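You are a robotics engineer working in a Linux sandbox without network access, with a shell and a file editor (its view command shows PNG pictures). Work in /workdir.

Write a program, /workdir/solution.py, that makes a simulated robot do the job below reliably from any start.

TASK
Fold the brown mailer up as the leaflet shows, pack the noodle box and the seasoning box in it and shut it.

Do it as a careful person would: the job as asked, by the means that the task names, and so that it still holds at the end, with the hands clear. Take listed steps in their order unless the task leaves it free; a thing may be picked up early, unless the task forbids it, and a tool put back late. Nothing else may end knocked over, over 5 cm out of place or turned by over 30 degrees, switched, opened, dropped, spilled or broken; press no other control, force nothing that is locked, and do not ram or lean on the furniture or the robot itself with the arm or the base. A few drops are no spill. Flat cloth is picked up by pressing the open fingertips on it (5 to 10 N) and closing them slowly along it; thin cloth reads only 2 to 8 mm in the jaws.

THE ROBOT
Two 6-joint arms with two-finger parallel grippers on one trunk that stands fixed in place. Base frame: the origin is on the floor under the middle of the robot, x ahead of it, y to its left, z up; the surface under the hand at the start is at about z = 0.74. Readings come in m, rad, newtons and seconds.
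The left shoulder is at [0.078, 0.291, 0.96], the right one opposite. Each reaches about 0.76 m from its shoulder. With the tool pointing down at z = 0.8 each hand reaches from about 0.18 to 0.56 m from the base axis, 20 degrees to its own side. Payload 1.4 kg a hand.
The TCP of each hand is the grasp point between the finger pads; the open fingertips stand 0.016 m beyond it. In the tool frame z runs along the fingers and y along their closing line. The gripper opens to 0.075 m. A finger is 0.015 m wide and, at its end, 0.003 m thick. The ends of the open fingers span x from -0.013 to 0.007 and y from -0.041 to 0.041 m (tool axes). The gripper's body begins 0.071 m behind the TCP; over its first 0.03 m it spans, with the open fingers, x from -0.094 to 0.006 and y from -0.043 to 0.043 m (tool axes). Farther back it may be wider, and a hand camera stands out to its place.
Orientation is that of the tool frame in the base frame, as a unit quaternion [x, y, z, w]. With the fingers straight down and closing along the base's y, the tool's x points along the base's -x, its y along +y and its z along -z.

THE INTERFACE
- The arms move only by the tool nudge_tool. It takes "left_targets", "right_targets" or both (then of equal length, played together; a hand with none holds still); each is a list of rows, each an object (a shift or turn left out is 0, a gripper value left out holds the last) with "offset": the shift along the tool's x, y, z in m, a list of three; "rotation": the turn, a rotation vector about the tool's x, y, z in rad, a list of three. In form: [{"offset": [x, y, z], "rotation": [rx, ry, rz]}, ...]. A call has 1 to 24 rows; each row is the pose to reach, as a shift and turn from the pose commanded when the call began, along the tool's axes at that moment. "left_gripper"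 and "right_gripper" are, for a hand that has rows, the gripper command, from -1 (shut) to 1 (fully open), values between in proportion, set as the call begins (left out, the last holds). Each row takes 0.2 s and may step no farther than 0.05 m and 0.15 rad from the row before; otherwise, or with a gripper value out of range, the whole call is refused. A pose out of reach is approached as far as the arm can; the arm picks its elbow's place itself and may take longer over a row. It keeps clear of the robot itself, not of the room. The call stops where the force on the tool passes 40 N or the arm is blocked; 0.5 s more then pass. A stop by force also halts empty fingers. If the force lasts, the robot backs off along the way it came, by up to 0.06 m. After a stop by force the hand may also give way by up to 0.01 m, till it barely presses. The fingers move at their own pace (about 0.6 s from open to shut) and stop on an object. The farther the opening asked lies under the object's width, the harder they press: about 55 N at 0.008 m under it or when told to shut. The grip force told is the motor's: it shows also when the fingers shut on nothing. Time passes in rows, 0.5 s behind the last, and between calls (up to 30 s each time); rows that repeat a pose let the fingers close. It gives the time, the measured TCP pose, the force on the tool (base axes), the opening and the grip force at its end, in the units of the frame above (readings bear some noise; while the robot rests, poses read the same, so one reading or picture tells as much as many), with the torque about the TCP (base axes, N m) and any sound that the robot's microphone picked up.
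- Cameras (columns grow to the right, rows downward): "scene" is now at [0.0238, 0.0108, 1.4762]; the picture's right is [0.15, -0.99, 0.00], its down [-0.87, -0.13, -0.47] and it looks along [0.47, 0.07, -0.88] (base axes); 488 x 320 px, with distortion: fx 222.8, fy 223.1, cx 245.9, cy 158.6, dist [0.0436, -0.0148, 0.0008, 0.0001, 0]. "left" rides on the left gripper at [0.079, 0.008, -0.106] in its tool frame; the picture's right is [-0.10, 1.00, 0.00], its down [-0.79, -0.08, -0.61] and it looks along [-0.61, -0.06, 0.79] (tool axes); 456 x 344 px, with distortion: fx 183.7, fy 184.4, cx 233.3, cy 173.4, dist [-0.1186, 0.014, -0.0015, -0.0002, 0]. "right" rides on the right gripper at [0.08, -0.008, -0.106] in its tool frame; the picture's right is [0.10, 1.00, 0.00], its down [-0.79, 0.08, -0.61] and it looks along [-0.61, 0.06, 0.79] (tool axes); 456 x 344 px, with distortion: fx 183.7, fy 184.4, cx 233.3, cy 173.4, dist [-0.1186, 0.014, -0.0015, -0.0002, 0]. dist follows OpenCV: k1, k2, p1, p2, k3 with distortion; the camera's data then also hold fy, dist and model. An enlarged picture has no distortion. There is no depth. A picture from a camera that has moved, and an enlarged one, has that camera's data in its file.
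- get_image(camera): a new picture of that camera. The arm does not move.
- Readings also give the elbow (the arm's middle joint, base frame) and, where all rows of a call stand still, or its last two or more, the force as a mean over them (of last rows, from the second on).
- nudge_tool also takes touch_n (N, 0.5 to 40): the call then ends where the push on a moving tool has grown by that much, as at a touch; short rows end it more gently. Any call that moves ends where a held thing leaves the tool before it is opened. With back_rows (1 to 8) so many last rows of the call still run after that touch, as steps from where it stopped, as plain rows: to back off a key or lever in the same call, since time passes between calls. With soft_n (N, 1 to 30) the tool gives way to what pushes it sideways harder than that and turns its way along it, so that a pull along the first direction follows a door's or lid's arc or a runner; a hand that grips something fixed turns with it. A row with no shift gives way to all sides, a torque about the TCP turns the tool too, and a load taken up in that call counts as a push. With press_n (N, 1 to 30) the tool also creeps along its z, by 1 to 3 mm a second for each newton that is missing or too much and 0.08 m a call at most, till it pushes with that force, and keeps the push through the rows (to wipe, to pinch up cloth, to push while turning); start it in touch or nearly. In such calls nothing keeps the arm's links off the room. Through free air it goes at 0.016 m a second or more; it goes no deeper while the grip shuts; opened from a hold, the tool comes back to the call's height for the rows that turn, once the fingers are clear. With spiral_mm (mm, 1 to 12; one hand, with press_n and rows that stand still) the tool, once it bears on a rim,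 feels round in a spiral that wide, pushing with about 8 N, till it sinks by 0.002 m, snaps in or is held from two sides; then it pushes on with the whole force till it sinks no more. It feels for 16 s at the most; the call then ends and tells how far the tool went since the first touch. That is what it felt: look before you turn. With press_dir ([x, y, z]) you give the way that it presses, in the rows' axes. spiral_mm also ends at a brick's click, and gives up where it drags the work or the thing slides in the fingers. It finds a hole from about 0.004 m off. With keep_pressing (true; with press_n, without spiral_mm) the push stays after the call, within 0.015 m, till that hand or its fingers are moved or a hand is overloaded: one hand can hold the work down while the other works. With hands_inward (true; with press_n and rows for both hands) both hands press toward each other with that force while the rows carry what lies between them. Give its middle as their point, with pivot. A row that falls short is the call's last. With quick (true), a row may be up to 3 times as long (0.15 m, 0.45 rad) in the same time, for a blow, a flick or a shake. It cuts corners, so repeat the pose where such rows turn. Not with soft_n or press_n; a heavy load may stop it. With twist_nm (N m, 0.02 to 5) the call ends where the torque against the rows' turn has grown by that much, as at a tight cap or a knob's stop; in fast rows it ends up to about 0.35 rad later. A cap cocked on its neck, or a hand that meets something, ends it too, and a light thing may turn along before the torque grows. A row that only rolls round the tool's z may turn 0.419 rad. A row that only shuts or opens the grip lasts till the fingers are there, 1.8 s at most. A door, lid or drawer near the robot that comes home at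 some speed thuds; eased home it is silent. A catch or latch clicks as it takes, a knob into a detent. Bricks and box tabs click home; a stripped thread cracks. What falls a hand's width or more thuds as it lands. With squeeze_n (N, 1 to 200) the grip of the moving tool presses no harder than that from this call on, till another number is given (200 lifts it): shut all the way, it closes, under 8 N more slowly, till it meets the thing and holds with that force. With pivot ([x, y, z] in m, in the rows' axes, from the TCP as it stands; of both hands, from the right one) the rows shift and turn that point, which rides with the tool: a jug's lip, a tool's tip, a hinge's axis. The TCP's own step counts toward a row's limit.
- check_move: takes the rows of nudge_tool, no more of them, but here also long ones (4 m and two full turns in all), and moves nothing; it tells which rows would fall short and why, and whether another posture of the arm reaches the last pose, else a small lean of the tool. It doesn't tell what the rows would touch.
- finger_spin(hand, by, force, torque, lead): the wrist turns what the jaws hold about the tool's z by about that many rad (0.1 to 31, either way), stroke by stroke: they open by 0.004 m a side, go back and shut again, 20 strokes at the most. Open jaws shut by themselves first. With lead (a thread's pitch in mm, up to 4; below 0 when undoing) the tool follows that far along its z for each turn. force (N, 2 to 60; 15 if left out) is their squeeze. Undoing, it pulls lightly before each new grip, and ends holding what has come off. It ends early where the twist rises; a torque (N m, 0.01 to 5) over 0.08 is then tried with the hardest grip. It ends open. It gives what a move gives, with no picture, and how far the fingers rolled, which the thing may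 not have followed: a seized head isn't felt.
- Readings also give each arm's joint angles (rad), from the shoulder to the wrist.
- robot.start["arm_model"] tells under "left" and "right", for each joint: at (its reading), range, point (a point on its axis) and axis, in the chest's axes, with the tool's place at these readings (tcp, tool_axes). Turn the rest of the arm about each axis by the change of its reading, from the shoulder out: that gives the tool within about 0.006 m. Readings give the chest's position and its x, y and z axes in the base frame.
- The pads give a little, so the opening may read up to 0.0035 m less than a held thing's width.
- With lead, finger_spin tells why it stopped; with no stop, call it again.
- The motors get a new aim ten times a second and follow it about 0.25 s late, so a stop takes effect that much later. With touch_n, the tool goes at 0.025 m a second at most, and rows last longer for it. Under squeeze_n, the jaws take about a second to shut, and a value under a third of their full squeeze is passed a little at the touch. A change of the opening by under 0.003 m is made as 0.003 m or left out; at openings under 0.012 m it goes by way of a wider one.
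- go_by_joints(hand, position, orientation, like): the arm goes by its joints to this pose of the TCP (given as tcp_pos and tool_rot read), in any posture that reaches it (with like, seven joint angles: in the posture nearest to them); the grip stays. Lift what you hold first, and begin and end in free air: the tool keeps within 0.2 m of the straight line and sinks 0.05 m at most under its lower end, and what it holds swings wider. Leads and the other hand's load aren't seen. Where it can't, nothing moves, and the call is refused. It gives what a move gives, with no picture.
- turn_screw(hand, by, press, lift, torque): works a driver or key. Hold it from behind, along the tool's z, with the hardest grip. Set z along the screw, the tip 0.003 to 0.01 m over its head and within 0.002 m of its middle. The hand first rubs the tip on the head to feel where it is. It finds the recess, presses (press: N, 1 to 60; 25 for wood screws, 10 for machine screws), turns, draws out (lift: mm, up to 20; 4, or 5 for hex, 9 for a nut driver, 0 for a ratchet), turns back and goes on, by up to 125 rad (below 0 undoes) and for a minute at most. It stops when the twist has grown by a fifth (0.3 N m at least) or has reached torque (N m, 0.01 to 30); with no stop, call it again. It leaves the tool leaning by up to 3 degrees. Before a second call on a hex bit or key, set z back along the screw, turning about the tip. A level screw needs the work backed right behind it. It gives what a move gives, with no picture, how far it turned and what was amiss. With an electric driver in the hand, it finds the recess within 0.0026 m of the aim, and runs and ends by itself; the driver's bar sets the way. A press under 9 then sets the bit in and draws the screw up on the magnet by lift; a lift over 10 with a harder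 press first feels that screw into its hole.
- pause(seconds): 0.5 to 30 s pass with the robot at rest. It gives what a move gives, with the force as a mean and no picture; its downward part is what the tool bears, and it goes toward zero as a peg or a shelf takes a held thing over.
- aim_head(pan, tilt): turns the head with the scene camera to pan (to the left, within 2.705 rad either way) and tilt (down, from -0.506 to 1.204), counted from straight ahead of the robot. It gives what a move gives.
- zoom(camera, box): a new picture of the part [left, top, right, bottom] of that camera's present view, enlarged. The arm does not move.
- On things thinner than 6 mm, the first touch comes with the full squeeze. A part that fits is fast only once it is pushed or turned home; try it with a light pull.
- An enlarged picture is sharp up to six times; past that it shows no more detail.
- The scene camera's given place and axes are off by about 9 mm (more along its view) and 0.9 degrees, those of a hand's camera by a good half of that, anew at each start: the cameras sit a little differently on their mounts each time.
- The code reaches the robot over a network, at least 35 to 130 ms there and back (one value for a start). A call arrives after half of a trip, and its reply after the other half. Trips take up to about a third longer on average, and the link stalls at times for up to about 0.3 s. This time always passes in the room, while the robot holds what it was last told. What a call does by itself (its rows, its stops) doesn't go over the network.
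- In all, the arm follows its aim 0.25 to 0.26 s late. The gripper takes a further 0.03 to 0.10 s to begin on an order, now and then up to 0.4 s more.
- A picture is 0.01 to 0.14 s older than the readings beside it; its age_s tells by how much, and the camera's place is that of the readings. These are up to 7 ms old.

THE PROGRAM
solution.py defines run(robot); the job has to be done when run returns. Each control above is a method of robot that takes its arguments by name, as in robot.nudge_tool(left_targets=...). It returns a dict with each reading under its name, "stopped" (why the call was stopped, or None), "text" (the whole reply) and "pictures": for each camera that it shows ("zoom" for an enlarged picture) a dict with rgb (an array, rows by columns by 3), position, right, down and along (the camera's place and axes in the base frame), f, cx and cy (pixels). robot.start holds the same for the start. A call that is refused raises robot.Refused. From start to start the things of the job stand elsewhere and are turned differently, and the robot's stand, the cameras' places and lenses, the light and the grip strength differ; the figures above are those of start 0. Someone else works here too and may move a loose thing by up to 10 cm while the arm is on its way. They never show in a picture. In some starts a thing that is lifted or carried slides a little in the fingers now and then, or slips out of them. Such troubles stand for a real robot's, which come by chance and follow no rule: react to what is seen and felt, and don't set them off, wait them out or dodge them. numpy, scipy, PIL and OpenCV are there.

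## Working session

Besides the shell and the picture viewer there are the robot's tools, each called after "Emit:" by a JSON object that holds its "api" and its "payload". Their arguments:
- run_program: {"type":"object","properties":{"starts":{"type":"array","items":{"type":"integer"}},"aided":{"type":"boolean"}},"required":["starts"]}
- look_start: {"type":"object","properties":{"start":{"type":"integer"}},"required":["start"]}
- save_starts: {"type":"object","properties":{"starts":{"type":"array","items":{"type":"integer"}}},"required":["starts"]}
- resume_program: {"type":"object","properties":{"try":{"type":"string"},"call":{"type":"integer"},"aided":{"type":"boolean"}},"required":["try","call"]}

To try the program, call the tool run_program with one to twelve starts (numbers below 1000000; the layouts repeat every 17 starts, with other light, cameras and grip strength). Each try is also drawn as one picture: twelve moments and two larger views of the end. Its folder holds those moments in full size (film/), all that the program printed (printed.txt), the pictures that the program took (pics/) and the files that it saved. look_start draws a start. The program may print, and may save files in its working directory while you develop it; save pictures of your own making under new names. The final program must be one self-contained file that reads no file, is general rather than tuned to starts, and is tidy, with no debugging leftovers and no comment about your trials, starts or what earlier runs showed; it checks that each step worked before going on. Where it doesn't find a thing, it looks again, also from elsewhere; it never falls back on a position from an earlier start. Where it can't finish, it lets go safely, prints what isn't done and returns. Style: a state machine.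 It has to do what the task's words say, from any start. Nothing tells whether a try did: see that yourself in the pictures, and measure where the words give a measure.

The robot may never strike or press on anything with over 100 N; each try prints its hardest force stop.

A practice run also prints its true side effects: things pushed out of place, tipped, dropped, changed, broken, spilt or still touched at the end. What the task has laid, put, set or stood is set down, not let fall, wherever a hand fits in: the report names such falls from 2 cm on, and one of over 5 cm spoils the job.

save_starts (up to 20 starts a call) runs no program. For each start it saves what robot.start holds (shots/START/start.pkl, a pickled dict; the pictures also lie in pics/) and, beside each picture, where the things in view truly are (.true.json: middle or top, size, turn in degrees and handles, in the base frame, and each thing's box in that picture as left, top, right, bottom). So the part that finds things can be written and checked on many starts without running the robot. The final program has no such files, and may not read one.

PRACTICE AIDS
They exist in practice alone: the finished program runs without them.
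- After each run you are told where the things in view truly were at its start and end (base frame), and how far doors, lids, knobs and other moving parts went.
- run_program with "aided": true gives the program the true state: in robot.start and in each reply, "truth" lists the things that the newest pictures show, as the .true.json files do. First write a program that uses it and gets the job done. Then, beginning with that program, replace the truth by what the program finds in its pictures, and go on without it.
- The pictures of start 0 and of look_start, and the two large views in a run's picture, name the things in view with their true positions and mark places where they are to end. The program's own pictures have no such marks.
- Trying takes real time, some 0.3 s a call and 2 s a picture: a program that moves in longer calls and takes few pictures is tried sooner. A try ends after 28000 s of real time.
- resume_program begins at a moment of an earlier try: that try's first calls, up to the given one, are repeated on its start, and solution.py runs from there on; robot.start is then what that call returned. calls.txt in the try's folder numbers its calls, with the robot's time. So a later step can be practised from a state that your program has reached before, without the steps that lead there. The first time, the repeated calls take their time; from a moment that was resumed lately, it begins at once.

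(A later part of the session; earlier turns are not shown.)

```bash
cd /workdir && cat src/d_body.py src/e_vision.py src/f_calib.py
```

```text
# ---------------------------------------------------------------- the robot's shape

class Solid:
    """A convex body, with points on its skin."""

    def __init__(self, corners):
        self.corners = np.array(corners, float)
        hull = ConvexHull(self.corners)
        self.planes = np.unique(hull.equations.round(3), axis=0)
        self.centre = (self.corners.min(0) + self.corners.max(0)) / 2
        self.radius = np.linalg.norm(self.corners - self.centre, axis=1).max()
        shares = np.array([(i, j, 3 - i - j) for i in range(4) for j in range(4 - i)]) / 3
        skin = (shares @ self.corners[hull.simplices]).reshape(-1, 3)
        self.skin = np.unique(skin.round(1), axis=0)

    def distance(self, T, points):
        """A lower bound of the distance of points from the body at the pose T."""
        local = (points - T[:3, 3]) @ T[:3, :3]
        far = np.linalg.norm(local - self.centre, axis=1) - self.radius
        near = far < 40
        if near.any():
            far[near] = (local[near] @ self.planes[:, :3].T + self.planes[:, 3]).max(1)
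        return far.min()


def block(xs, ys, zs):
    return [(x, y, z) for x in xs for y in ys for z in zs]


def drum(a, b, radius):
    a, b = vec(*a), vec(*b)
    ring = np.linalg.svd((b - a)[None])[2][1:]
    return [end + radius * vec(cos(t), sin(t)) @ ring for end in (a, b) for t in np.arange(22.5, 360, 45)]


def finger(s):
    end, waist = block((-9, 6), (0, 3 * s), (0,)), block((-33, 6), (0, 6 * s), (-25,))
    return Solid(end + waist), Solid(waist + block((-94, 6), (0, 27 * s), (-83,)))


FINGERS = {s: finger(s) for s in (1, -1)}
HAND_PARTS = [Solid(block((-94, 6), (-48, 48), (-117, -83))),
              Solid(drum((-44, 0, -117), (-44, 0, -205), 32)),
              Solid(block((63, 97), (-22, 22), (-139, -105)) + block((0,), (-8, 8), (-125, -100)))]
WRIST_PARTS = [Solid(block((20, 85), (-32, 32), (-106, -20))), Solid(drum((0, -38, 0), (0, 38, 0), 36))]
FOREARM_PART = Solid(drum((0, 0, 45), (245, 0, 60), 44))
UPPER_PART = Solid(drum((0, 0, 0), (0, 0, 290), 52))


def hand_solids(T, width):
    fingers = [(part, T @ shift(y=s * width / 2)) for s in FINGERS for part in FINGERS[s]]
    return fingers + [(part, T) for part in HAND_PARTS]


def arm_solids(arm, q, width):
    """The arm's parts and their poses: the fingers first, the upper arm last."""
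    upper, fore, wrist, tip = (arm.base_error() @ T for T in arm.links(q + arm.errors[:6]))
    return (hand_solids(tip, width) + [(part, tip) for part in arm.load] + [(part, wrist) for part in WRIST_PARTS]
            + [(FOREARM_PART, fore), (UPPER_PART, upper)])


TRUNK = [Solid(block((-200, 155), (-420, 420), (865, 895))), Solid(drum((-20, 0, 890), (-20, 0, 1500), 60))]


def card_points(panel, spacing=9.0):
    low, high = panel.outline.min(0), panel.outline.max(0)
    inside = np.array([(x, y) for x in np.arange(low[0] + 4, high[0], spacing)
                       for y in np.arange(low[1] + 4, high[1], spacing)])
    flat = np.vstack([inside[panel.outside(inside) < 0], panel.outline, panel.points[:, :2]])
    return np.insert(flat, 2, CARD / 2, 1)


CARD_POINTS = {name: card_points(panel) for name, panel in PANELS.items()}


def mailer_points(mailer, but=()):
    frames = mailer.frames()
    return np.vstack([apply(frames[n], CARD_POINTS[n]) for n in NAMES if n not in but])


class Room:
    """What an arm has to keep clear of: the table, the leaflet, the trunk and loose points."""

    def __init__(self, points, far_limit, other_solids=()):
        self.far_limit = far_limit
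        self.points = np.vstack([np.zeros((1, 3))] + list(points))
        self.other = list(other_solids)
        self.other_skin = np.vstack([np.zeros((1, 3))] + [apply(T, solid.skin) for solid, T in self.other])

    def gap(self, solids):
        """The least distance between these solids and the room; the robot's own parts count as nearer."""
        skin = np.vstack([apply(T, solid.skin) for solid, T in solids])
        gaps = [skin[:, 2].min() - TABLE, self.far_limit - skin[:, 0].max()]
        gaps += [solid.distance(T, self.points) for solid, T in solids]
        gaps += [solid.distance(T, self.other_skin) - 5 for solid, T in solids]
        gaps += [solid.distance(T, skin) - 5 for solid, T in self.other]
        free = np.vstack([apply(T, solid.corners) for solid, T in solids if solid is not UPPER_PART])
        return min(gaps + [part.distance(np.eye(4), free) for part in TRUNK])


def plan_way(arm, start, goal, width, room, keep=18.0):
    """Joint angles to pass on a free way from start to goal, or None."""
    def gap(q):
        return room.gap(arm_solids(arm, q, width))

    def reach(a, b):
        return float(abs(b - a) @ (500, 550, 450, 280, 200, 110))

    ends = [(q, gap(q)) for q in (start, goal)]

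    def free(a, b):
        t = 0.0
        while t < 1:
            q = a + (b - a) * t
            spare = gap(q) - min([keep] + [g - 2 + 0.12 * reach(q, end) for end, g in ends])
            if spare < 0:
                return False
            t += max(15, 1.5 * spare) / max(reach(a, b), 1)
        return True

    def lifted(q, by):
        T = arm.true_pose(q)
        for share in (0.0, 0.15, 0.3):
            moved, margin = arm.solve(pose(by + share * (arm.base - T[:3, 3]) * (1, 1, 0)) @ T)
            if margin > 0.03:
                return moved
        return q

    def drawn_back(q, by):
        moved, margin = arm.solve(arm.true_pose(q) @ shift(z=-by))
        return moved if margin > 0.03 else q

    def ways():
        yield []
        for back in (0, 60):
            for height in (50, 110, 190, 270):
                first, last = drawn_back(start, back), drawn_back(goal, back)
                a, b = lifted(first, height * EZ), lifted(last, height * EZ)
                yield from ([first, a], [b, last], [first, a, b, last])
        chance = np.random.default_rng(0)
        for k in range(150):
            a, b = (lifted(q, chance.uniform((-90, -130, 0), (50, 130, 220))) for q in (start, goal))
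            middle = np.clip((a + b) / 2 + chance.normal(0, 0.35, 6), JOINT_LOW + 0.05, JOINT_HIGH - 0.05)
            yield [a, middle, b] if k % 2 and arm.solve(arm.true_pose(middle))[1] > 0.05 else [a, b]

    for way in ways():
        stops = [start] + [q for q in way if q is not start and q is not goal] + [goal]
        if all(free(a, b) for a, b in zip(stops, stops[1:])):
            return stops[1:]
    return plan_way(arm, start, goal, width, room, 5.0) if keep > 5 else None

# ---------------------------------------------------------------- pictures

def reported_pose(data):
    return pose(1000 * np.asarray(data["position"]),
                Rotation.from_matrix(np.column_stack([data[k] for k in ("right", "down", "along")])).as_matrix())


class Picture:
    """A picture, the true pose of its camera and the pixels that the robot itself covers."""

    def __init__(self, data, eye, solids=()):
        self.rgb, self.eye = np.asarray(data["rgb"]), eye
        self.focus = vec(data["f"], data.get("fy", data["f"]))
        self.centre = vec(data["cx"], data["cy"])
        self.lens = np.asarray(data.get("dist", np.zeros(5)), float)
        self.size = vec(*self.rgb.shape[1::-1])
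        self.colour = np.log(cv2.GaussianBlur(self.rgb.astype(np.float32), (0, 0), 0.7) + 4)
        self.tint = self.colour[..., 0] - self.colour[..., 2]
        self.light = self.colour.mean(2)
        grain = cv2.GaussianBlur(abs(self.light - cv2.GaussianBlur(self.light, (0, 0), 1.2)), (0, 0), 1.3)
        self.flutes = grain / (0.018 + 2 * np.median(grain))
        self.covered = np.zeros(self.tint.shape, np.uint8)
        for solid, T in solids:
            local = apply(inverse(eye) @ T, solid.skin)
            local = local[np.linalg.norm(local, axis=1) < 2.3 * local[:, 2]]
            if len(local) > 2 and solid.distance(T, eye[None, :3, 3]) > 10:
                hull = cv2.convexHull(self.project(apply(eye, local))[0].round().astype(np.int32))
                cv2.fillConvexPoly(self.covered, hull, 1)

    def project(self, points):
        """Pixels of points, and which of them lie in the picture."""
        local = apply(inverse(self.eye), np.atleast_2d(points))
        x, y = (local[:, :2] / np.maximum(local[:, 2:], 1e-3)).clip(-2.1, 2.1).T
        k1, k2, p1, p2, k3 = self.lens
        r = x * x + y * y
        g = 1 + r * (k1 + r * (k2 + r * k3))
        bent = np.column_stack([x * g + 2 * p1 * x * y + p2 * (r + 2 * x * x),
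                                y * g + 2 * p2 * x * y + p1 * (r + 2 * y * y)])
        pixels = self.centre + self.focus * bent
        return pixels, (r < 4) & (local[:, 2] > 15) & ((pixels > 3) & (pixels < self.size - 4)).all(1)

    def rays(self, pixels):
        matrix = np.array([[self.focus[0], 0, self.centre[0]], [0, self.focus[1], self.centre[1]], [0, 0, 1]])
        flat = cv2.undistortPointsIter(np.asarray(pixels, float).reshape(-1, 1, 2), matrix, self.lens, None, None,
                                       (cv2.TERM_CRITERIA_COUNT, 20, 0))[:, 0]
        return unit(np.insert(flat, 2, 1, 1)) @ self.eye[:3, :3].T

    def on_level(self, pixels, height):
        rays = self.rays(pixels)
        return self.eye[:3, 3] + rays * ((height - self.eye[2, 3]) / rays[:, 2:])

    @staticmethod
    def values(layer, pixels):
        return map_coordinates(layer, [pixels[..., 1], pixels[..., 0]], order=1, mode="nearest")


class Edges:
    """The mailer's edges that a picture should show: its rim, and cut edges as dark lines before the card."""

    def __init__(self, mailer, picture):
        frames, eye = mailer.frames(), picture.eye[:3, 3]
        owner = np.concatenate([np.full(len(p.points), i) for i, p in enumerate(PANELS.values())])
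        points = np.vstack([apply(frames[n], p.points) for n, p in PANELS.items()])
        outward = np.vstack([p.normals @ frames[n][:3, :3].T for n, p in PANELS.items()])
        faces = np.array([frames[n][:3, 2] for n in NAMES])
        pixels, shown = picture.project(points)
        shown[shown] = picture.values(picture.covered, pixels[shown]) == 0
        owner, points, outward, cut = owner[shown], points[shown], outward[shown], CUT[shown]
        face, view = faces[owner], unit(points - eye)
        across = np.cross(np.cross(face, outward), view)
        steep = np.linalg.norm(across, axis=1) > 0.25
        across = unit(across + 1e-9) * np.where((across * outward).sum(1) < 0, -1, 1)[:, None]
        in_front = cast(frames, eye, points)[1] > 1 - 5 / np.linalg.norm(points - eye, axis=1)
        self.rim = cast(frames, eye, points + 3.5 * across)[0] < 0
        keep = steep & in_front & (self.rim | (cut & ((outward * view).sum(1) < -0.5)))
        points = points + face * (self.rim * np.tanh(4 * (face * across).sum(1)))[:, None]
        self.owner, self.points, self.rim, across = owner[keep], points[keep], self.rim[keep], across[keep]
        self.pixels = picture.project(self.points)[0]
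        along = picture.project(self.points + np.cross(across, view[keep]))[0] - self.pixels
        self.normals = unit(along[:, ::-1] * (1, -1) + 1e-9)
        slopes = np.stack([picture.project(self.points + axis)[0] - self.pixels for axis in np.eye(3)], 1)
        self.slopes = (slopes * self.normals[:, None]).sum(2)
        flip = np.where((self.slopes * across).sum(1) < 0, -1, 1)[:, None]
        self.normals, self.slopes = self.normals * flip, self.slopes * flip
        self.picture, self.frames = picture, frames

    def jacobian(self, hinges):
        """How far each edge moves outward (px) with the mailer's twist and with its hinges (rad)."""
        base = self.frames["base"]
        columns = [self.slopes @ base[:3, :3], np.cross(self.points - base[:3, 3], self.slopes) @ base[:3, :3]]
        for hinge in hinges:
            panel, T = PANELS[hinge], self.frames[hinge]
            moves = np.array([hangs_on(name, hinge) for name in NAMES])[self.owner]
            lever = np.cross(self.points - apply(T, panel.pivot), self.slopes) @ (T[:3, :3] @ panel.axis)
            columns.append((lever * moves)[:, None])
        return np.hstack(columns)

    def search(self, reach):
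        """The offset (px) of the picture's best edge within reach of each, and whether there is one."""
        span = np.ceil(reach.max(initial=1))
        steps = np.arange(-span - 2.5, span + 2.6, 0.5)
        pixels = self.pixels[:, None] + self.normals[:, None] * steps[:, None]
        tint, light = (self.picture.values(layer, pixels) for layer in (self.picture.tint, self.picture.light))
        tint, light = ((v[:, :-8] + v[:, 2:-6] - v[:, 6:-2] - v[:, 8:]) / 2 for v in (tint, light))
        steps = steps[4:-4]
        flutes = self.picture.values(self.picture.flutes, pixels[:, 4:-4])
        strength = np.where(self.rim[:, None], tint * (light < 0.3) / 0.22, flutes * (abs(tint) < 0.3))
        best = (strength * (1 - 0.4 * (steps / reach[:, None]) ** 2).clip(0) * (abs(steps) <= reach[:, None])).argmax(1)
        best = best.clip(1, len(steps) - 2)
        a, b, c = (strength[np.arange(len(best)), best + k] for k in (-1, 0, 1))
        offset = steps[best] + 0.25 * ((c - a) / np.maximum(2 * b - a - c, 1e-6)).clip(-2, 2)
        return offset, (b > 1) & (np.minimum(a, c) > 0.4)


class Fit:
    """The mailer that agrees best with pictures, starting from a guess and its uncertainty.

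    `spread` is that of the mailer's twist (mm, degrees), `loose` that of the hinges to be fitted.
    """

    def __init__(self, guess, pictures, spread, loose=None):
        loose = loose or {}
        hinges = list(loose)
        sigma = np.r_[spread[:3], np.radians(spread[3:]), np.radians([loose[h] for h in hinges])]
        x = np.zeros(len(sigma))
        for share in (2.5, 1.8, 1.2, 0.8, 0.5, 0.3, 0.15, 0.0, 0.0):
            mailer = self.moved(guess, hinges, x)
            rows, offsets, scales, weights, owners, rims, found = [], [], [], [], [], [], []
            for picture in pictures:
                edges = Edges(mailer, picture)
                J = edges.jacobian(hinges)
                grain = np.maximum(1.0, 0.9 * np.linalg.norm(edges.slopes, axis=1))
                reach = np.minimum(2.5 * grain + share * np.linalg.norm(J * sigma, axis=1), 60)
                offset, seen = edges.search(reach)
                for store, value in ((rows, J / grain[:, None]), (offsets, offset / grain), (found, seen),
                                     (scales, reach / grain / 4), (weights, np.where(edges.rim, 1, 0.6)),
                                     (owners, edges.owner), (rims, edges.rim)):
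                    store.append(value)
            J, offset, scale, weight, owner, rim, seen = map(
                np.concatenate, (rows, offsets, scales, weights, owners, rims, found))
            step = np.zeros(len(x))
            for k in range(6):
                miss = (offset - J @ step) / (scale * (2 if k < 2 else 1))
                w = seen * weight / (1 + miss ** 2) / (1 + 4 * scale ** 2)
                self.information = (J.T * w) @ J
                step = np.linalg.solve(self.information + np.diag(sigma ** -2), J.T @ (w * offset) - x / sigma ** 2)
            x = x + step
        self.mailer = self.moved(guess, hinges, x)
        agrees = seen & (abs(offset - J @ step) < 1.3)
        self.count = int((agrees & rim).sum())
        self.shown = int(rim.sum())
        self.share = self.count / max(self.shown, 1)
        self.score = np.where(agrees, np.where(rim, 1, 1.5), -0.5).sum()

    @staticmethod
    def moved(guess, hinges, x):
        angles = {h: guess.angles[h] + d for h, d in zip(hinges, np.degrees(x[6:]))}
        return guess.changed(angles, guess.frame @ twist(x[:6]))


# ---------------------------------------------------------------- calibration

ARM_SPREAD = np.r_[np.radians([1.5, 1.5, 1.5, 4, 4, 4]), [8] * 3, np.radians([0.6] * 3), [5] * 3, np.radians([0.5] * 3)]
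FINGER_ENDS = vec((3.6, 40, -2), (3.6, -40, -2))
HEAD_SPREAD = np.r_[[9] * 3, np.radians([0.9] * 3)]


class Sighting:
    """The flat blank as one picture shows it. `source` is an arm's joints or the head's pose."""

    def __init__(self, arm, source, picture, fit, session):
        self.arm, self.source, self.session = arm, source, session
        self.seen = inverse(fit.mailer.frame) @ picture.eye
        noise = np.linalg.inv(fit.information[:6, :6] + np.diag(np.r_[[1e-4] * 3, [1.0] * 3]))
        if arm:
            noise += np.diag(np.r_[[0.5] * 3, [0.002] * 3] ** 2)
        self.weight = np.linalg.cholesky(np.linalg.inv(noise)).T


def finger_ends(arm, pictures):
    """Directions (x/z, y/z) in which the hand's camera sees the ends of its open fingers."""
    lens = pictures[0]
    red = np.percentile([p.rgb[..., 0] for p in pictures], 60, axis=0).astype(np.float32)
    ends = []
    for pixel in lens.project(apply(lens.eye @ inverse(arm.mount), FINGER_ENDS))[0]:
        u, v = pixel.round().astype(int) - 24
        patch = cv2.resize(red[v:v + 48, u:u + 48], None, fx=4, fy=4, interpolation=cv2.INTER_CUBIC)
        dark = patch < (np.percentile(patch, 3) + np.median(patch[:96])) / 2
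        _, labels, stats, _ = cv2.connectedComponentsWithStats(dark.astype(np.uint8))
        rows, columns = np.nonzero(labels == 1 + stats[1:, cv2.CC_STAT_AREA].argmax())
        end = rows < rows.min() + 16
        ray = lens.rays(vec(u, v) + (vec(columns[end].mean(), rows[end].mean()) - 1.5) / 4)[0] @ lens.eye[:3, :3]
        ends.append(ray[:2] / ray[2])
    return np.array(ends)


def calibrate(arms, head_error, sightings, frames):
    """Fits the arms' errors, the head camera's error and the blank's places to the sightings."""
    spread = np.r_[ARM_SPREAD, ARM_SPREAD, HEAD_SPREAD]

    def misses(x):
        found = [x[:42] / spread]
        for arm, errors in zip(arms, (x[:18], x[18:36])):
            ends = apply(inverse(arm.mount @ twist(errors[12:])), FINGER_ENDS)
            if arm.ends is not None:
                found.append(np.arcsinh((ends[:, :2] / ends[:, 2:] - arm.ends).ravel() / 0.004) * 3)
        for s in sightings:
            if s.arm:
                eye = s.arm.camera_pose(s.source, x[:18] if s.arm is arms[0] else x[18:36])
            else:
                eye = s.source @ twist(x[36:42])
            miss = s.weight @ untwist(s.seen @ inverse(eye) @ placed(*x[42 + 3 * s.session:][:3]))
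            found.append(miss / (1 + miss @ miss / 100) ** 0.35)
        return np.concatenate(found)

    start = np.r_[arms[0].errors, arms[1].errors, head_error, np.ravel([(*T[:2, 3], yaw_of(T)) for T in frames])]
    x = least_squares(misses, start, x_scale=np.r_[spread, [5, 5, 1] * len(frames)], ftol=1e-4, max_nfev=25).x
    arms[0].errors, arms[1].errors = x[:18], x[18:36]
    return x[36:42], [placed(*v) for v in x[42:].reshape(-1, 3)]
```

```bash
cd /workdir && cat src/h_work.py src/i_place.py
```

```text
# ---------------------------------------------------------------- looking and getting about

VIEW_TURNS = [(-15, 0, 0), (10, 30, 70), (-45, -35, -60), (-40, 35, -75), (8, -30, -80), (-45, -30, 85),
              (-55, 20, 30), (5, -40, 25), (-10, 42, -20)]
GAZES = [(0.0, 1.1), (0.55, 1.0), (-0.55, 1.0)]
PARKED = vec(-1.2, 0.2, 1.55, 1.25, np.pi / 2, 0)
LYING = vec(4, 4, 0.2, 0.05, 0.05, 2)


def crease_guesses(hinge, top=110):
    low = -44 if "ear" in hinge[0] else 0
    return [{hinge: angle} for angle in range(low, top, 22)]


class Worker(Rig):
    """The robot with what it knows of the table, the mailer and the boxes."""

    def __init__(self, robot):
        super().__init__(robot)
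        for arm in self.arms:
            arm.mount = inverse(arm.forward(arm.joints)) @ reported_pose(robot.start["pictures"][arm.name])
        self.head_error = np.zeros(6)
        self.head = self.gaze = None
        self.mailer = None
        self.boxes = {}
        self.near_edge, self.right_end, self.left_end, self.far_limit = 100.0, -500.0, 500.0, 640.0
        self.white = None
        self.sightings, self.places = [], []
        self.locked = set()
        self.holder = None
        self.failures = 0

    def solids(self):
        """What hides the mailer or its outline: the robot, and the floor before the table."""
        floor = Solid(block((60, self.near_edge + 5), (-700, 700), (TABLE - 1, TABLE)))
        return ([s for arm in self.arms for s in arm_solids(arm, arm.joints, arm.width)]
                + [(floor, np.eye(4)), (TRUNK[0], np.eye(4))])

    def room(self, arm, but=()):
        other = self.other(arm)
        points = [mailer_points(self.mailer, but)] if self.mailer else []
        points += [box.points() for name, box in self.boxes.items() if name not in but]
        return Room(points, self.far_limit, arm_solids(other, other.joints, other.width))

    def travel(self, arm, goal, width=None, rest=0, keep=18.0):
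        """Takes a hand through free air to a pose, or to joint angles."""
        if goal.ndim == 2:
            goal, margin = arm.solve(goal)
            if margin < 0:
                raise Trouble("a pose lies out of the %s arm's reach" % arm.name)
        widest = arm.width if width is None else max(width, arm.width)
        way = plan_way(arm, arm.aimed, goal, widest, self.room(arm), keep)
        if way is None:
            raise Trouble("the %s arm finds no free way" % arm.name)
        self.sweep(arm, way, width, rest)

    def park(self, *arms):
        for arm in arms or self.arms:
            if abs(arm.aimed - PARKED).max() > 0.05:
                self.travel(arm, PARKED)
            if arm.adrift:
                self.anchor(arm)

    def turn_head(self, pan=0.0, tilt=1.1):
        if self.gaze != (pan, tilt):
            self.read(self.robot.aim_head(pan=pan, tilt=tilt))
            self.gaze, self.head = (pan, tilt), None

    def look_around(self, find, name):
        """What `find` finds with the head straight, or else with the head turned."""
        for gaze in GAZES:
            self.turn_head(*gaze)
            found = find()
            if found:
                break
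        self.turn_head()
        if not found:
            raise Trouble("the %s is not to be seen" % name)
        return found

    def scene(self, points=None, border=12):
        """A picture from the head, enlarged to these points if there are any."""
        if points is None or self.head is None:
            data = self.robot.get_image(camera="scene")["pictures"]["scene"]
            self.head = {**data, "rgb": data["rgb"] * 0}
        if points is not None:
            whole = Picture(self.head, reported_pose(self.head) @ twist(self.head_error))
            pixels = whole.project(points)[0]
            low, high = pixels.min(0) - border, pixels.max(0) + border
            half = np.minimum(max(((high - low) / whole.size).max(), 1 / 6), 1) * whole.size / 2
            middle = np.clip((low + high) / 2, half, whole.size - half)
            box = [int(round(v)) for v in np.r_[middle - half, middle + half]]
            data = self.robot.zoom(camera="scene", box=box)["pictures"]["zoom"]
        picture = Picture(data, reported_pose(data) @ twist(self.head_error), self.solids())
        picture.reported = reported_pose(data)
        return picture

    def hand_picture(self, arm):
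        data = self.robot.get_image(camera=arm.name)["pictures"][arm.name]
        return Picture(data, arm.camera_pose(arm.joints), self.solids())

    def search_mailer(self, shape):
        """Finds the mailer, folded like `shape`, anywhere on the table."""
        def find():
            picture = self.scene()
            fits = [Fit(shape.changed(frame=T), [picture], vec(10, 10, 0.2, 0.05, 0.05, 4))
                    for T in TopView(picture).likely_places(shape, picture.eye[:3, 3])]
            best = max(fits, key=lambda fit: fit.score)
            return best.mailer if best.share > 0.45 else None

        self.mailer = self.look_around(find, "mailer")

    def survey(self):
        self.near_edge = 100.0
        view = TopView(self.scene())
        self.white = view.table_colour
        self.near_edge, self.right_end, self.left_end, self.far_limit = view.table_bounds(self.mailer)

    def fit_mailer(self, guesses=(), spread=LYING):
        """Fits the mailer's place and creases to a new picture, also from these guesses of some creases.

        Gives False if the picture speaks against the model, which stays as it is if the arms hide the mailer.
        """
        known = self.mailer
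        loose = {h: 3.0 for h in HINGES if any(abs(a) > 5 and hangs_on(h, n) for n, a in known.angles.items())}
        loose.update({h: 9.0 for guess in guesses for h in guess})
        loose = {h: doubt for h, doubt in loose.items() if h not in self.locked}
        shapes = [known] + [known.changed(guess) for guess in guesses
                            if any(abs(known.angles[h] - angle) > 10 for h, angle in guess.items())]
        pictures = [self.scene(np.vstack([shape.corners() for shape in shapes]))]
        keep_look(self, pictures, guesses, spread)
        fit = max((Fit(shape, pictures, spread, loose) for shape in shapes), key=lambda f: f.score)
        if fit.share < 0.6:
            fit = max(fit, Fit(fit.mailer, pictures, spread * 4, loose), key=lambda f: f.score)
        seen_log(self, fit, loose)
        if fit.shown > 55 and fit.share > 0.5:
            T = fit.mailer.frame
            self.mailer = fit.mailer.changed(frame=placed(*T[:2, 3], yaw_of(T)))
        return fit.shown <= 55 or fit.share > 0.5

    def look_at_mailer(self, guesses=(), spread=LYING):
        """Brings the model up to date, and searches the table if the mailer is not where it was."""
        if not self.fit_mailer(guesses, spread):
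            self.search_mailer(self.mailer)
            if not self.fit_mailer(guesses, spread):
                raise Trouble("the mailer does not look as it should")

    def look_at_crease(self, hinge, top=110):
        self.look_at_mailer(crease_guesses(hinge, top))
        return self.mailer.angles[hinge]

    def look_at_box(self, name):
        """Finds a box on the table: where it was last seen, else anywhere."""
        areas = [(self.boxes[name].frame[:3, 3], 110)] if name in self.boxes else []
        areas += [(vec(self.near_edge + 230, y, TABLE), 270) for y in (480, -480, 0)]

        def find():
            for middle, half in areas:
                box = find_box(name, self.scene(middle + block((-half, half), (-half, half), (0,))), self.white)
                if box:
                    return box if half < 200 else find_box(name, self.scene(box.points()), self.white) or box
            return next(filter(None, (find_box(name, self.hand_picture(arm), self.white) for arm in self.arms)), None)

        self.boxes[name] = self.look_around(find, name)
        return self.boxes[name]

    def approach(self, arm, T, width, keep=10):
        """Goes to a pose near the mailer and makes sure that the mailer still lies there."""
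        before = self.mailer.frame
        self.travel(arm, T, width, keep=keep)
        if not self.fit_mailer() or (vec(*apart(before, self.mailer.frame)) > (8, 3)).any():
            raise Trouble("the mailer is no longer where it was")

    def view_pose(self, arm, turns, chance):
        """Joint angles at which the hand is turned about so and its camera shows much of the blank."""
        room, best = self.room(arm), (70, None)
        eye = Picture(self.robot.start["pictures"][arm.name], np.eye(4))
        outline = np.vstack([PANELS[n].outline for n in NAMES])
        outline = apply(self.mailer.frame, np.insert(outline, 2, 0, 1))
        for k in range(60):
            at = apply(self.mailer.frame, (*chance.uniform((-130, -70), (130, 180)), chance.uniform(60, 140)))
            pitch, lean, roll = np.radians(turns) * (1 - k / 150)
            azimuth = np.arctan2(*(at - arm.base)[1::-1])
            R = about_z(azimuth) @ about_y(pitch) @ about_x(arm.side * lean) @ about_z(arm.side * roll) @ FINGERS_DOWN
            q, margin = arm.solve(pose(at, R))
            if margin > 0.1:
                eye.eye = arm.camera_pose(q)
                pixels, shown = eye.project(outline)
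                count = 100 * (shown & (pixels[:, 1] < 150 + 0.5 * abs(pixels[:, 0] - eye.centre[0]))).mean()
                count = 70 + count - 0.3 * k
                if count > best[0] and room.gap(arm_solids(arm, q, FULL_WIDTH)) > 35:
                    best = count, q
        return best[1]

    def learn_errors(self, views):
        """Looks at the flat blank with all cameras and fits the robot's hidden errors to it."""
        self.look_at_mailer()
        session, chance = len(self.places), np.random.default_rng()
        picture = self.scene(self.mailer.corners())
        first = Fit(self.mailer, [picture], vec(8, 8, 8, 1, 1, 2))
        sightings = [Sighting(None, picture.reported, picture, first, session)]
        for arm in self.arms:
            goals = [q for q in (self.view_pose(arm, t, chance) for t in VIEW_TURNS[:views]) if q is not None]
            pictures = []
            while goals:
                goal = goals.pop(int(np.argmin([abs(q - arm.aimed).max() for q in goals])))
                self.travel(arm, goal, FULL_WIDTH, rest=2, keep=30)
                picture = self.hand_picture(arm)
                fit = Fit(self.mailer, [picture], vec(5, 5, 5, 1, 1, 1) * (1 if session else 4))
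                pictures.append(picture)
                if fit.count > 60 and fit.share > 0.55:
                    sightings.append(Sighting(arm, arm.joints, picture, fit, session))
            self.park(arm)
            if sum(s.arm is arm for s in sightings) < views // 2:
                raise Trouble("the %s camera does not find the blank where it was" % arm.name)
            arm.ends = finger_ends(arm, pictures)
        last = Fit(first.mailer, [self.scene(self.mailer.corners())], vec(8, 8, 8, 1, 1, 2))
        if last.share < 0.6 * first.share or (vec(*apart(first.mailer.frame, last.mailer.frame)) > (3, 1)).any():
            raise Trouble("the blank has been moved")
        self.sightings += sightings
        self.head_error, self.places = calibrate(self.arms, self.head_error, self.sightings, self.places + [self.mailer.frame])
        self.mailer = Mailer(self.places[-1])
        self.survey()
        log("calibrated", len(sightings), "table", self.near_edge, self.right_end, self.left_end, self.far_limit)

# ---------------------------------------------------------------- moving things about

BLANK_MIDDLE = vec(0, 60, 0)


def line(A, B, step=15.0, swing=5.0, about=(0, 0, 0)):
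    """Poses from A to B, on which the point `about` goes straight."""
    P = pose(about)
    n = max(1, int(np.ceil((vec(*apart(A @ P, B @ P)) / (step, swing)).max())))
    return [between(A @ P, B @ P, k / n) @ inverse(P) for k in range(n + 1)]


class Mover(Worker):

    def work_place(self):
        """Where the blank's walls are raised: before the robot, with the lid to the nearer side."""
        return placed(min(400, self.far_limit - 225), 0, 0 if self.mailer.frame[0, 0] > 0 else 180)

    def blank_way(self, overshoot=1.0):
        """The blank's frames on its way to the work place: first along, then round."""
        now, middle = self.mailer.frame, pose(BLANK_MIDDLE)
        goal = between(now @ middle, self.work_place() @ middle, overshoot) @ inverse(middle)
        arrived = pose(apply(goal, BLANK_MIDDLE) - apply(now, BLANK_MIDDLE)) @ now
        if apart(now, goal)[1] < 15:
            return line(now, goal, about=BLANK_MIDDLE)
        return line(now, arrived)[:-1] + line(arrived, goal, about=BLANK_MIDDLE)

    def drag(self, ways):
        """Presses shut fingertips down on what lies under their first poses and draws it through the others."""
        self.move({arm: [shift(z=z) @ way[0] for z in (14, 6, 1, -3, -6)] for arm, way in ways.items()}, rest=1)
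        for _ in range(4):
            log("drag", *[arm.push.round() for arm in ways])
            light = [arm for arm in ways if arm.push[2] > -9]
            if light:
                self.move({arm: [shift(z=-2.5) @ arm.aim] for arm in light}, rest=1)

        def pressed(arm, way):
            beyond = pose(9 * unit(way[-1][:3, 3] - way[-2][:3, 3] + 1e-6)) @ way[-1]
            return [shift(z=arm.aim[2, 3] - way[0][2, 3]) @ T for T in way[1:] + [beyond]]

        self.move({arm: pressed(arm, way) for arm, way in ways.items()}, step=18, rest=2)
        self.move({arm: [shift(z=5) @ arm.pose, shift(z=45) @ arm.pose] for arm in ways})

    def can_reach(self, arm, poses, width, room, gap=3.0):
        solved = [arm.solve(T) for T in poses]
        return (min(m for _, m in solved) > 0.05
                and all(room.gap(arm_solids(arm, q, width)) > gap for q, _ in solved))

    def track(self, arm, spot, way, both):
        """The poses of a fingertip that stays on this spot of the blank, as far along its way as it can."""
        poses = []
        for frame in way:
            at = apply(frame, (*spot, CARD))
            T = hand(at, -EZ, arm.base - at)
            if (at[0] < max(self.near_edge + 35, 265) or (both and arm.side * at[1] < 70)
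                    or arm.margin([T, shift(z=45) @ T]) < 0.08):
                break
            poses.append(T)
        return poses

    def stroke(self, way):
        """Tracks for one hand that draws the blank along, or for two that also turn it."""
        flat = [PANELS[name] for name, T in self.mailer.frames().items() if T[2, 2] > cos(6)]
        spots = [p for p in np.array(block(range(-210, 211, 15), range(-105, 280, 15), (0,)))[:, :2]
                 if all(min(panel.outside(p + d) for panel in flat) < 0
                        for d in 17 * vec((1, 1), (1, -1), (-1, 1), (-1, -1)))]
        along = apply(way[-1], BLANK_MIDDLE) - apply(way[0], BLANK_MIDDLE)

        def best(arms, both):
            tracks = [(arm, self.track(arm, spot, way, both), np.linalg.norm(spot - BLANK_MIDDLE[:2]))
                      for arm in arms for spot in spots]
            if both:
                ranked = sorted((t for t in tracks if t[2] > 100), key=lambda t: -len(t[1]) - min(t[2], 170) / 100)
            else:
                ranked = sorted((t for t in tracks if t[2] < 130), key=lambda t: t[2] / 15 - len(t[1]))
            rooms = {arm: self.room(arm) for arm in arms}
            for arm, poses, _ in ranked:
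                if len(poses) > 1 and self.can_reach(arm, [shift(z=15) @ poses[0]], 0, rooms[arm], 8):
                    return {arm: poses}
            raise Trouble("no hand can slide the blank")

        if np.linalg.norm(along) > 90:
            way = line(way[0], pose(along) @ way[0])
            ways = best(self.arms, False)
        else:
            ways = {**best([self.left], True), **best([self.right], True)}
        count = min(len(poses) for poses in ways.values())
        return {arm: poses[:count] for arm, poses in ways.items()}, way[count - 1]

    def slide_blank(self, tolerance=(15, 5)):
        """Slides the blank to the work place, unless it lies within this distance and angle of it."""
        self.look_at_mailer()
        for _ in range(9):
            if (vec(*apart(self.mailer.frame, self.work_place())) < tolerance).all():
                return
            ways, reached = self.stroke(self.blank_way(1.25))
            for arm, way in ways.items():
                self.approach(arm, shift(z=30) @ way[0], 0, keep=18)
            self.drag(ways)
            self.mailer = self.mailer.changed(frame=between(self.mailer.frame, reached, 0.75))
            self.park()
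            self.look_at_mailer(spread=LYING * 3)
        raise Trouble("the blank does not come to the work place")

    def arm_for(self, box):
        return self.left if box.frame[1, 3] > 0 else self.right

    def grasps(self, box, leans=(0,)):
        """The ways in which the nearer hand can take a box by its long sides, in the box's frame."""
        arm = self.arm_for(box)
        room = self.room(arm, but=[box.name])
        grasps = [turn(EY, lean, (0, 0, 5)) @ hand(vec(0, 0, 5), -EZ, s * EX) for lean in leans for s in (1, -1)]
        return [g for g in grasps
                if self.can_reach(arm, [box.frame @ g, shift(z=45) @ box.frame @ g], FULL_WIDTH, room, gap=-3)]

    def draw_nearer(self, arm, box):
        """Draws a box that lies too far off toward the arm, with a fingertip on its top."""
        top = apply(box.frame, box.size[2] * EZ)
        inward = unit((arm.base - top) * (1, 1, 0))
        for lean in range(20, 70, 5):
            T = hand(top + 5 * sin(lean) * EZ, -cos(lean) * EZ - sin(lean) * inward, inward)
            if arm.margin([T, shift(z=30) @ T]) > 0.08:
                self.travel(arm, shift(z=30) @ T, 0)
                return self.drag({arm: line(T, pose(110 * inward) @ T)})
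        raise Trouble("the %s lies out of reach" % box.name)

    def take_box(self, arm, box, grasp):
        """Grips a box after a close look at it, and lifts it a little."""
        self.travel(arm, shift(z=45) @ box.frame @ grasp, FULL_WIDTH, rest=1)
        seen = find_box(box.name, self.hand_picture(arm), self.white, near=box.frame[:3, 3])
        turned = seen and wrap(2 * (yaw_of(seen.frame) - yaw_of(box.frame))) / 2
        log("box by hand", seen and seen.frame[:2, 3] - box.frame[:2, 3], turned)
        if seen is None or np.linalg.norm(seen.frame[:2, 3] - box.frame[:2, 3]) > 25 or abs(turned) > 10:
            raise Trouble("the %s is no longer where it was" % box.name)
        box.frame = placed(*seen.frame[:2, 3], yaw_of(box.frame) + turned)
        T = box.frame @ grasp
        self.move({arm: [shift(z=35) @ T]})
        self.move({arm: [T]}, step=12, rest=1)
        self.grip({arm: 0}, squeeze_n=25)
        if abs(arm.width - box.size[1]) > 6:
            raise Trouble("the %s is not in the fingers" % box.name)
        del self.boxes[box.name]
        arm.load, arm.taken_at = [Solid(apply(inverse(T), box.points((2, 2, 2))))], T
        self.move({arm: [shift(z=12) @ T]}, step=15)

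    def set_down(self, arm, T):
        """Lowers the box in the fingers onto the table and lets it go."""
        self.move({arm: [shift(z=-1) @ T]}, step=6, rest=1)
        arm.load = []
        self.grip({arm: FULL_WIDTH})
        self.move({arm: [shift(z=45) @ T]})

    def clear_box(self, name, taken):
        """Sets a box aside unless it lies clear of the points in `taken`, where an upright hand can take it."""
        def spare(frame):
            return np.linalg.norm(Box(name, frame).points((5, 3, 1))[:, None, :2] - taken[:, :2], axis=2).min()

        for _ in range(5):
            box = self.look_at_box(name)
            if self.grasps(box) and spare(box.frame) > 40:
                return
            arm, grasps = self.arm_for(box), self.grasps(box, (0, 15, -15, 30, -30, 45, -45))
            if grasps:
                room = self.room(arm, but=[name])
                homes = [placed(x, arm.side * y, yaw) for y in range(450, 640, 20)
                         for x in self.near_edge + vec(85, 130, 180, 230) for yaw in range(0, 360, 30)
                         if self.right_end + 55 < arm.side * y < self.left_end - 55 and x > 300]
                homes.sort(key=lambda H: sum(apart(H, box.frame)) + 100 * abs(H[1, 0]))
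                plans = ((g, H) for H in homes if spare(H) > 55 and self.grasps(Box(name, shift(x=15) @ H))
                         for g in grasps[:2]
                         if self.can_reach(arm, [shift(z=12) @ T @ g for T in line(box.frame, H, 50, 20)], 60, room))
                grasp, home = next(plans, (None, None))
                if grasp is None:
                    raise Trouble("there is no room to set the %s aside" % name)
                self.take_box(arm, box, grasp)
                self.move({arm: [shift(z=12) @ home @ grasp]}, step=20)
                self.set_down(arm, home @ grasp)
                self.boxes[name] = Box(name, home)
            else:
                self.draw_nearer(arm, box)
            self.park(arm)
        raise Trouble("the %s does not get out of the way" % name)

    def make_room(self):
        self.look_at_mailer()
        taken = [mailer_points(self.mailer.changed(frame=frame))[::12] for frame in self.blank_way()[::2]]
        taken = np.vstack(taken + [block(np.linspace(200, 640, 16), np.linspace(-370, 370, 25), (TABLE,))])
        for name in BOX_SIZES:
            self.clear_box(name, taken)
```

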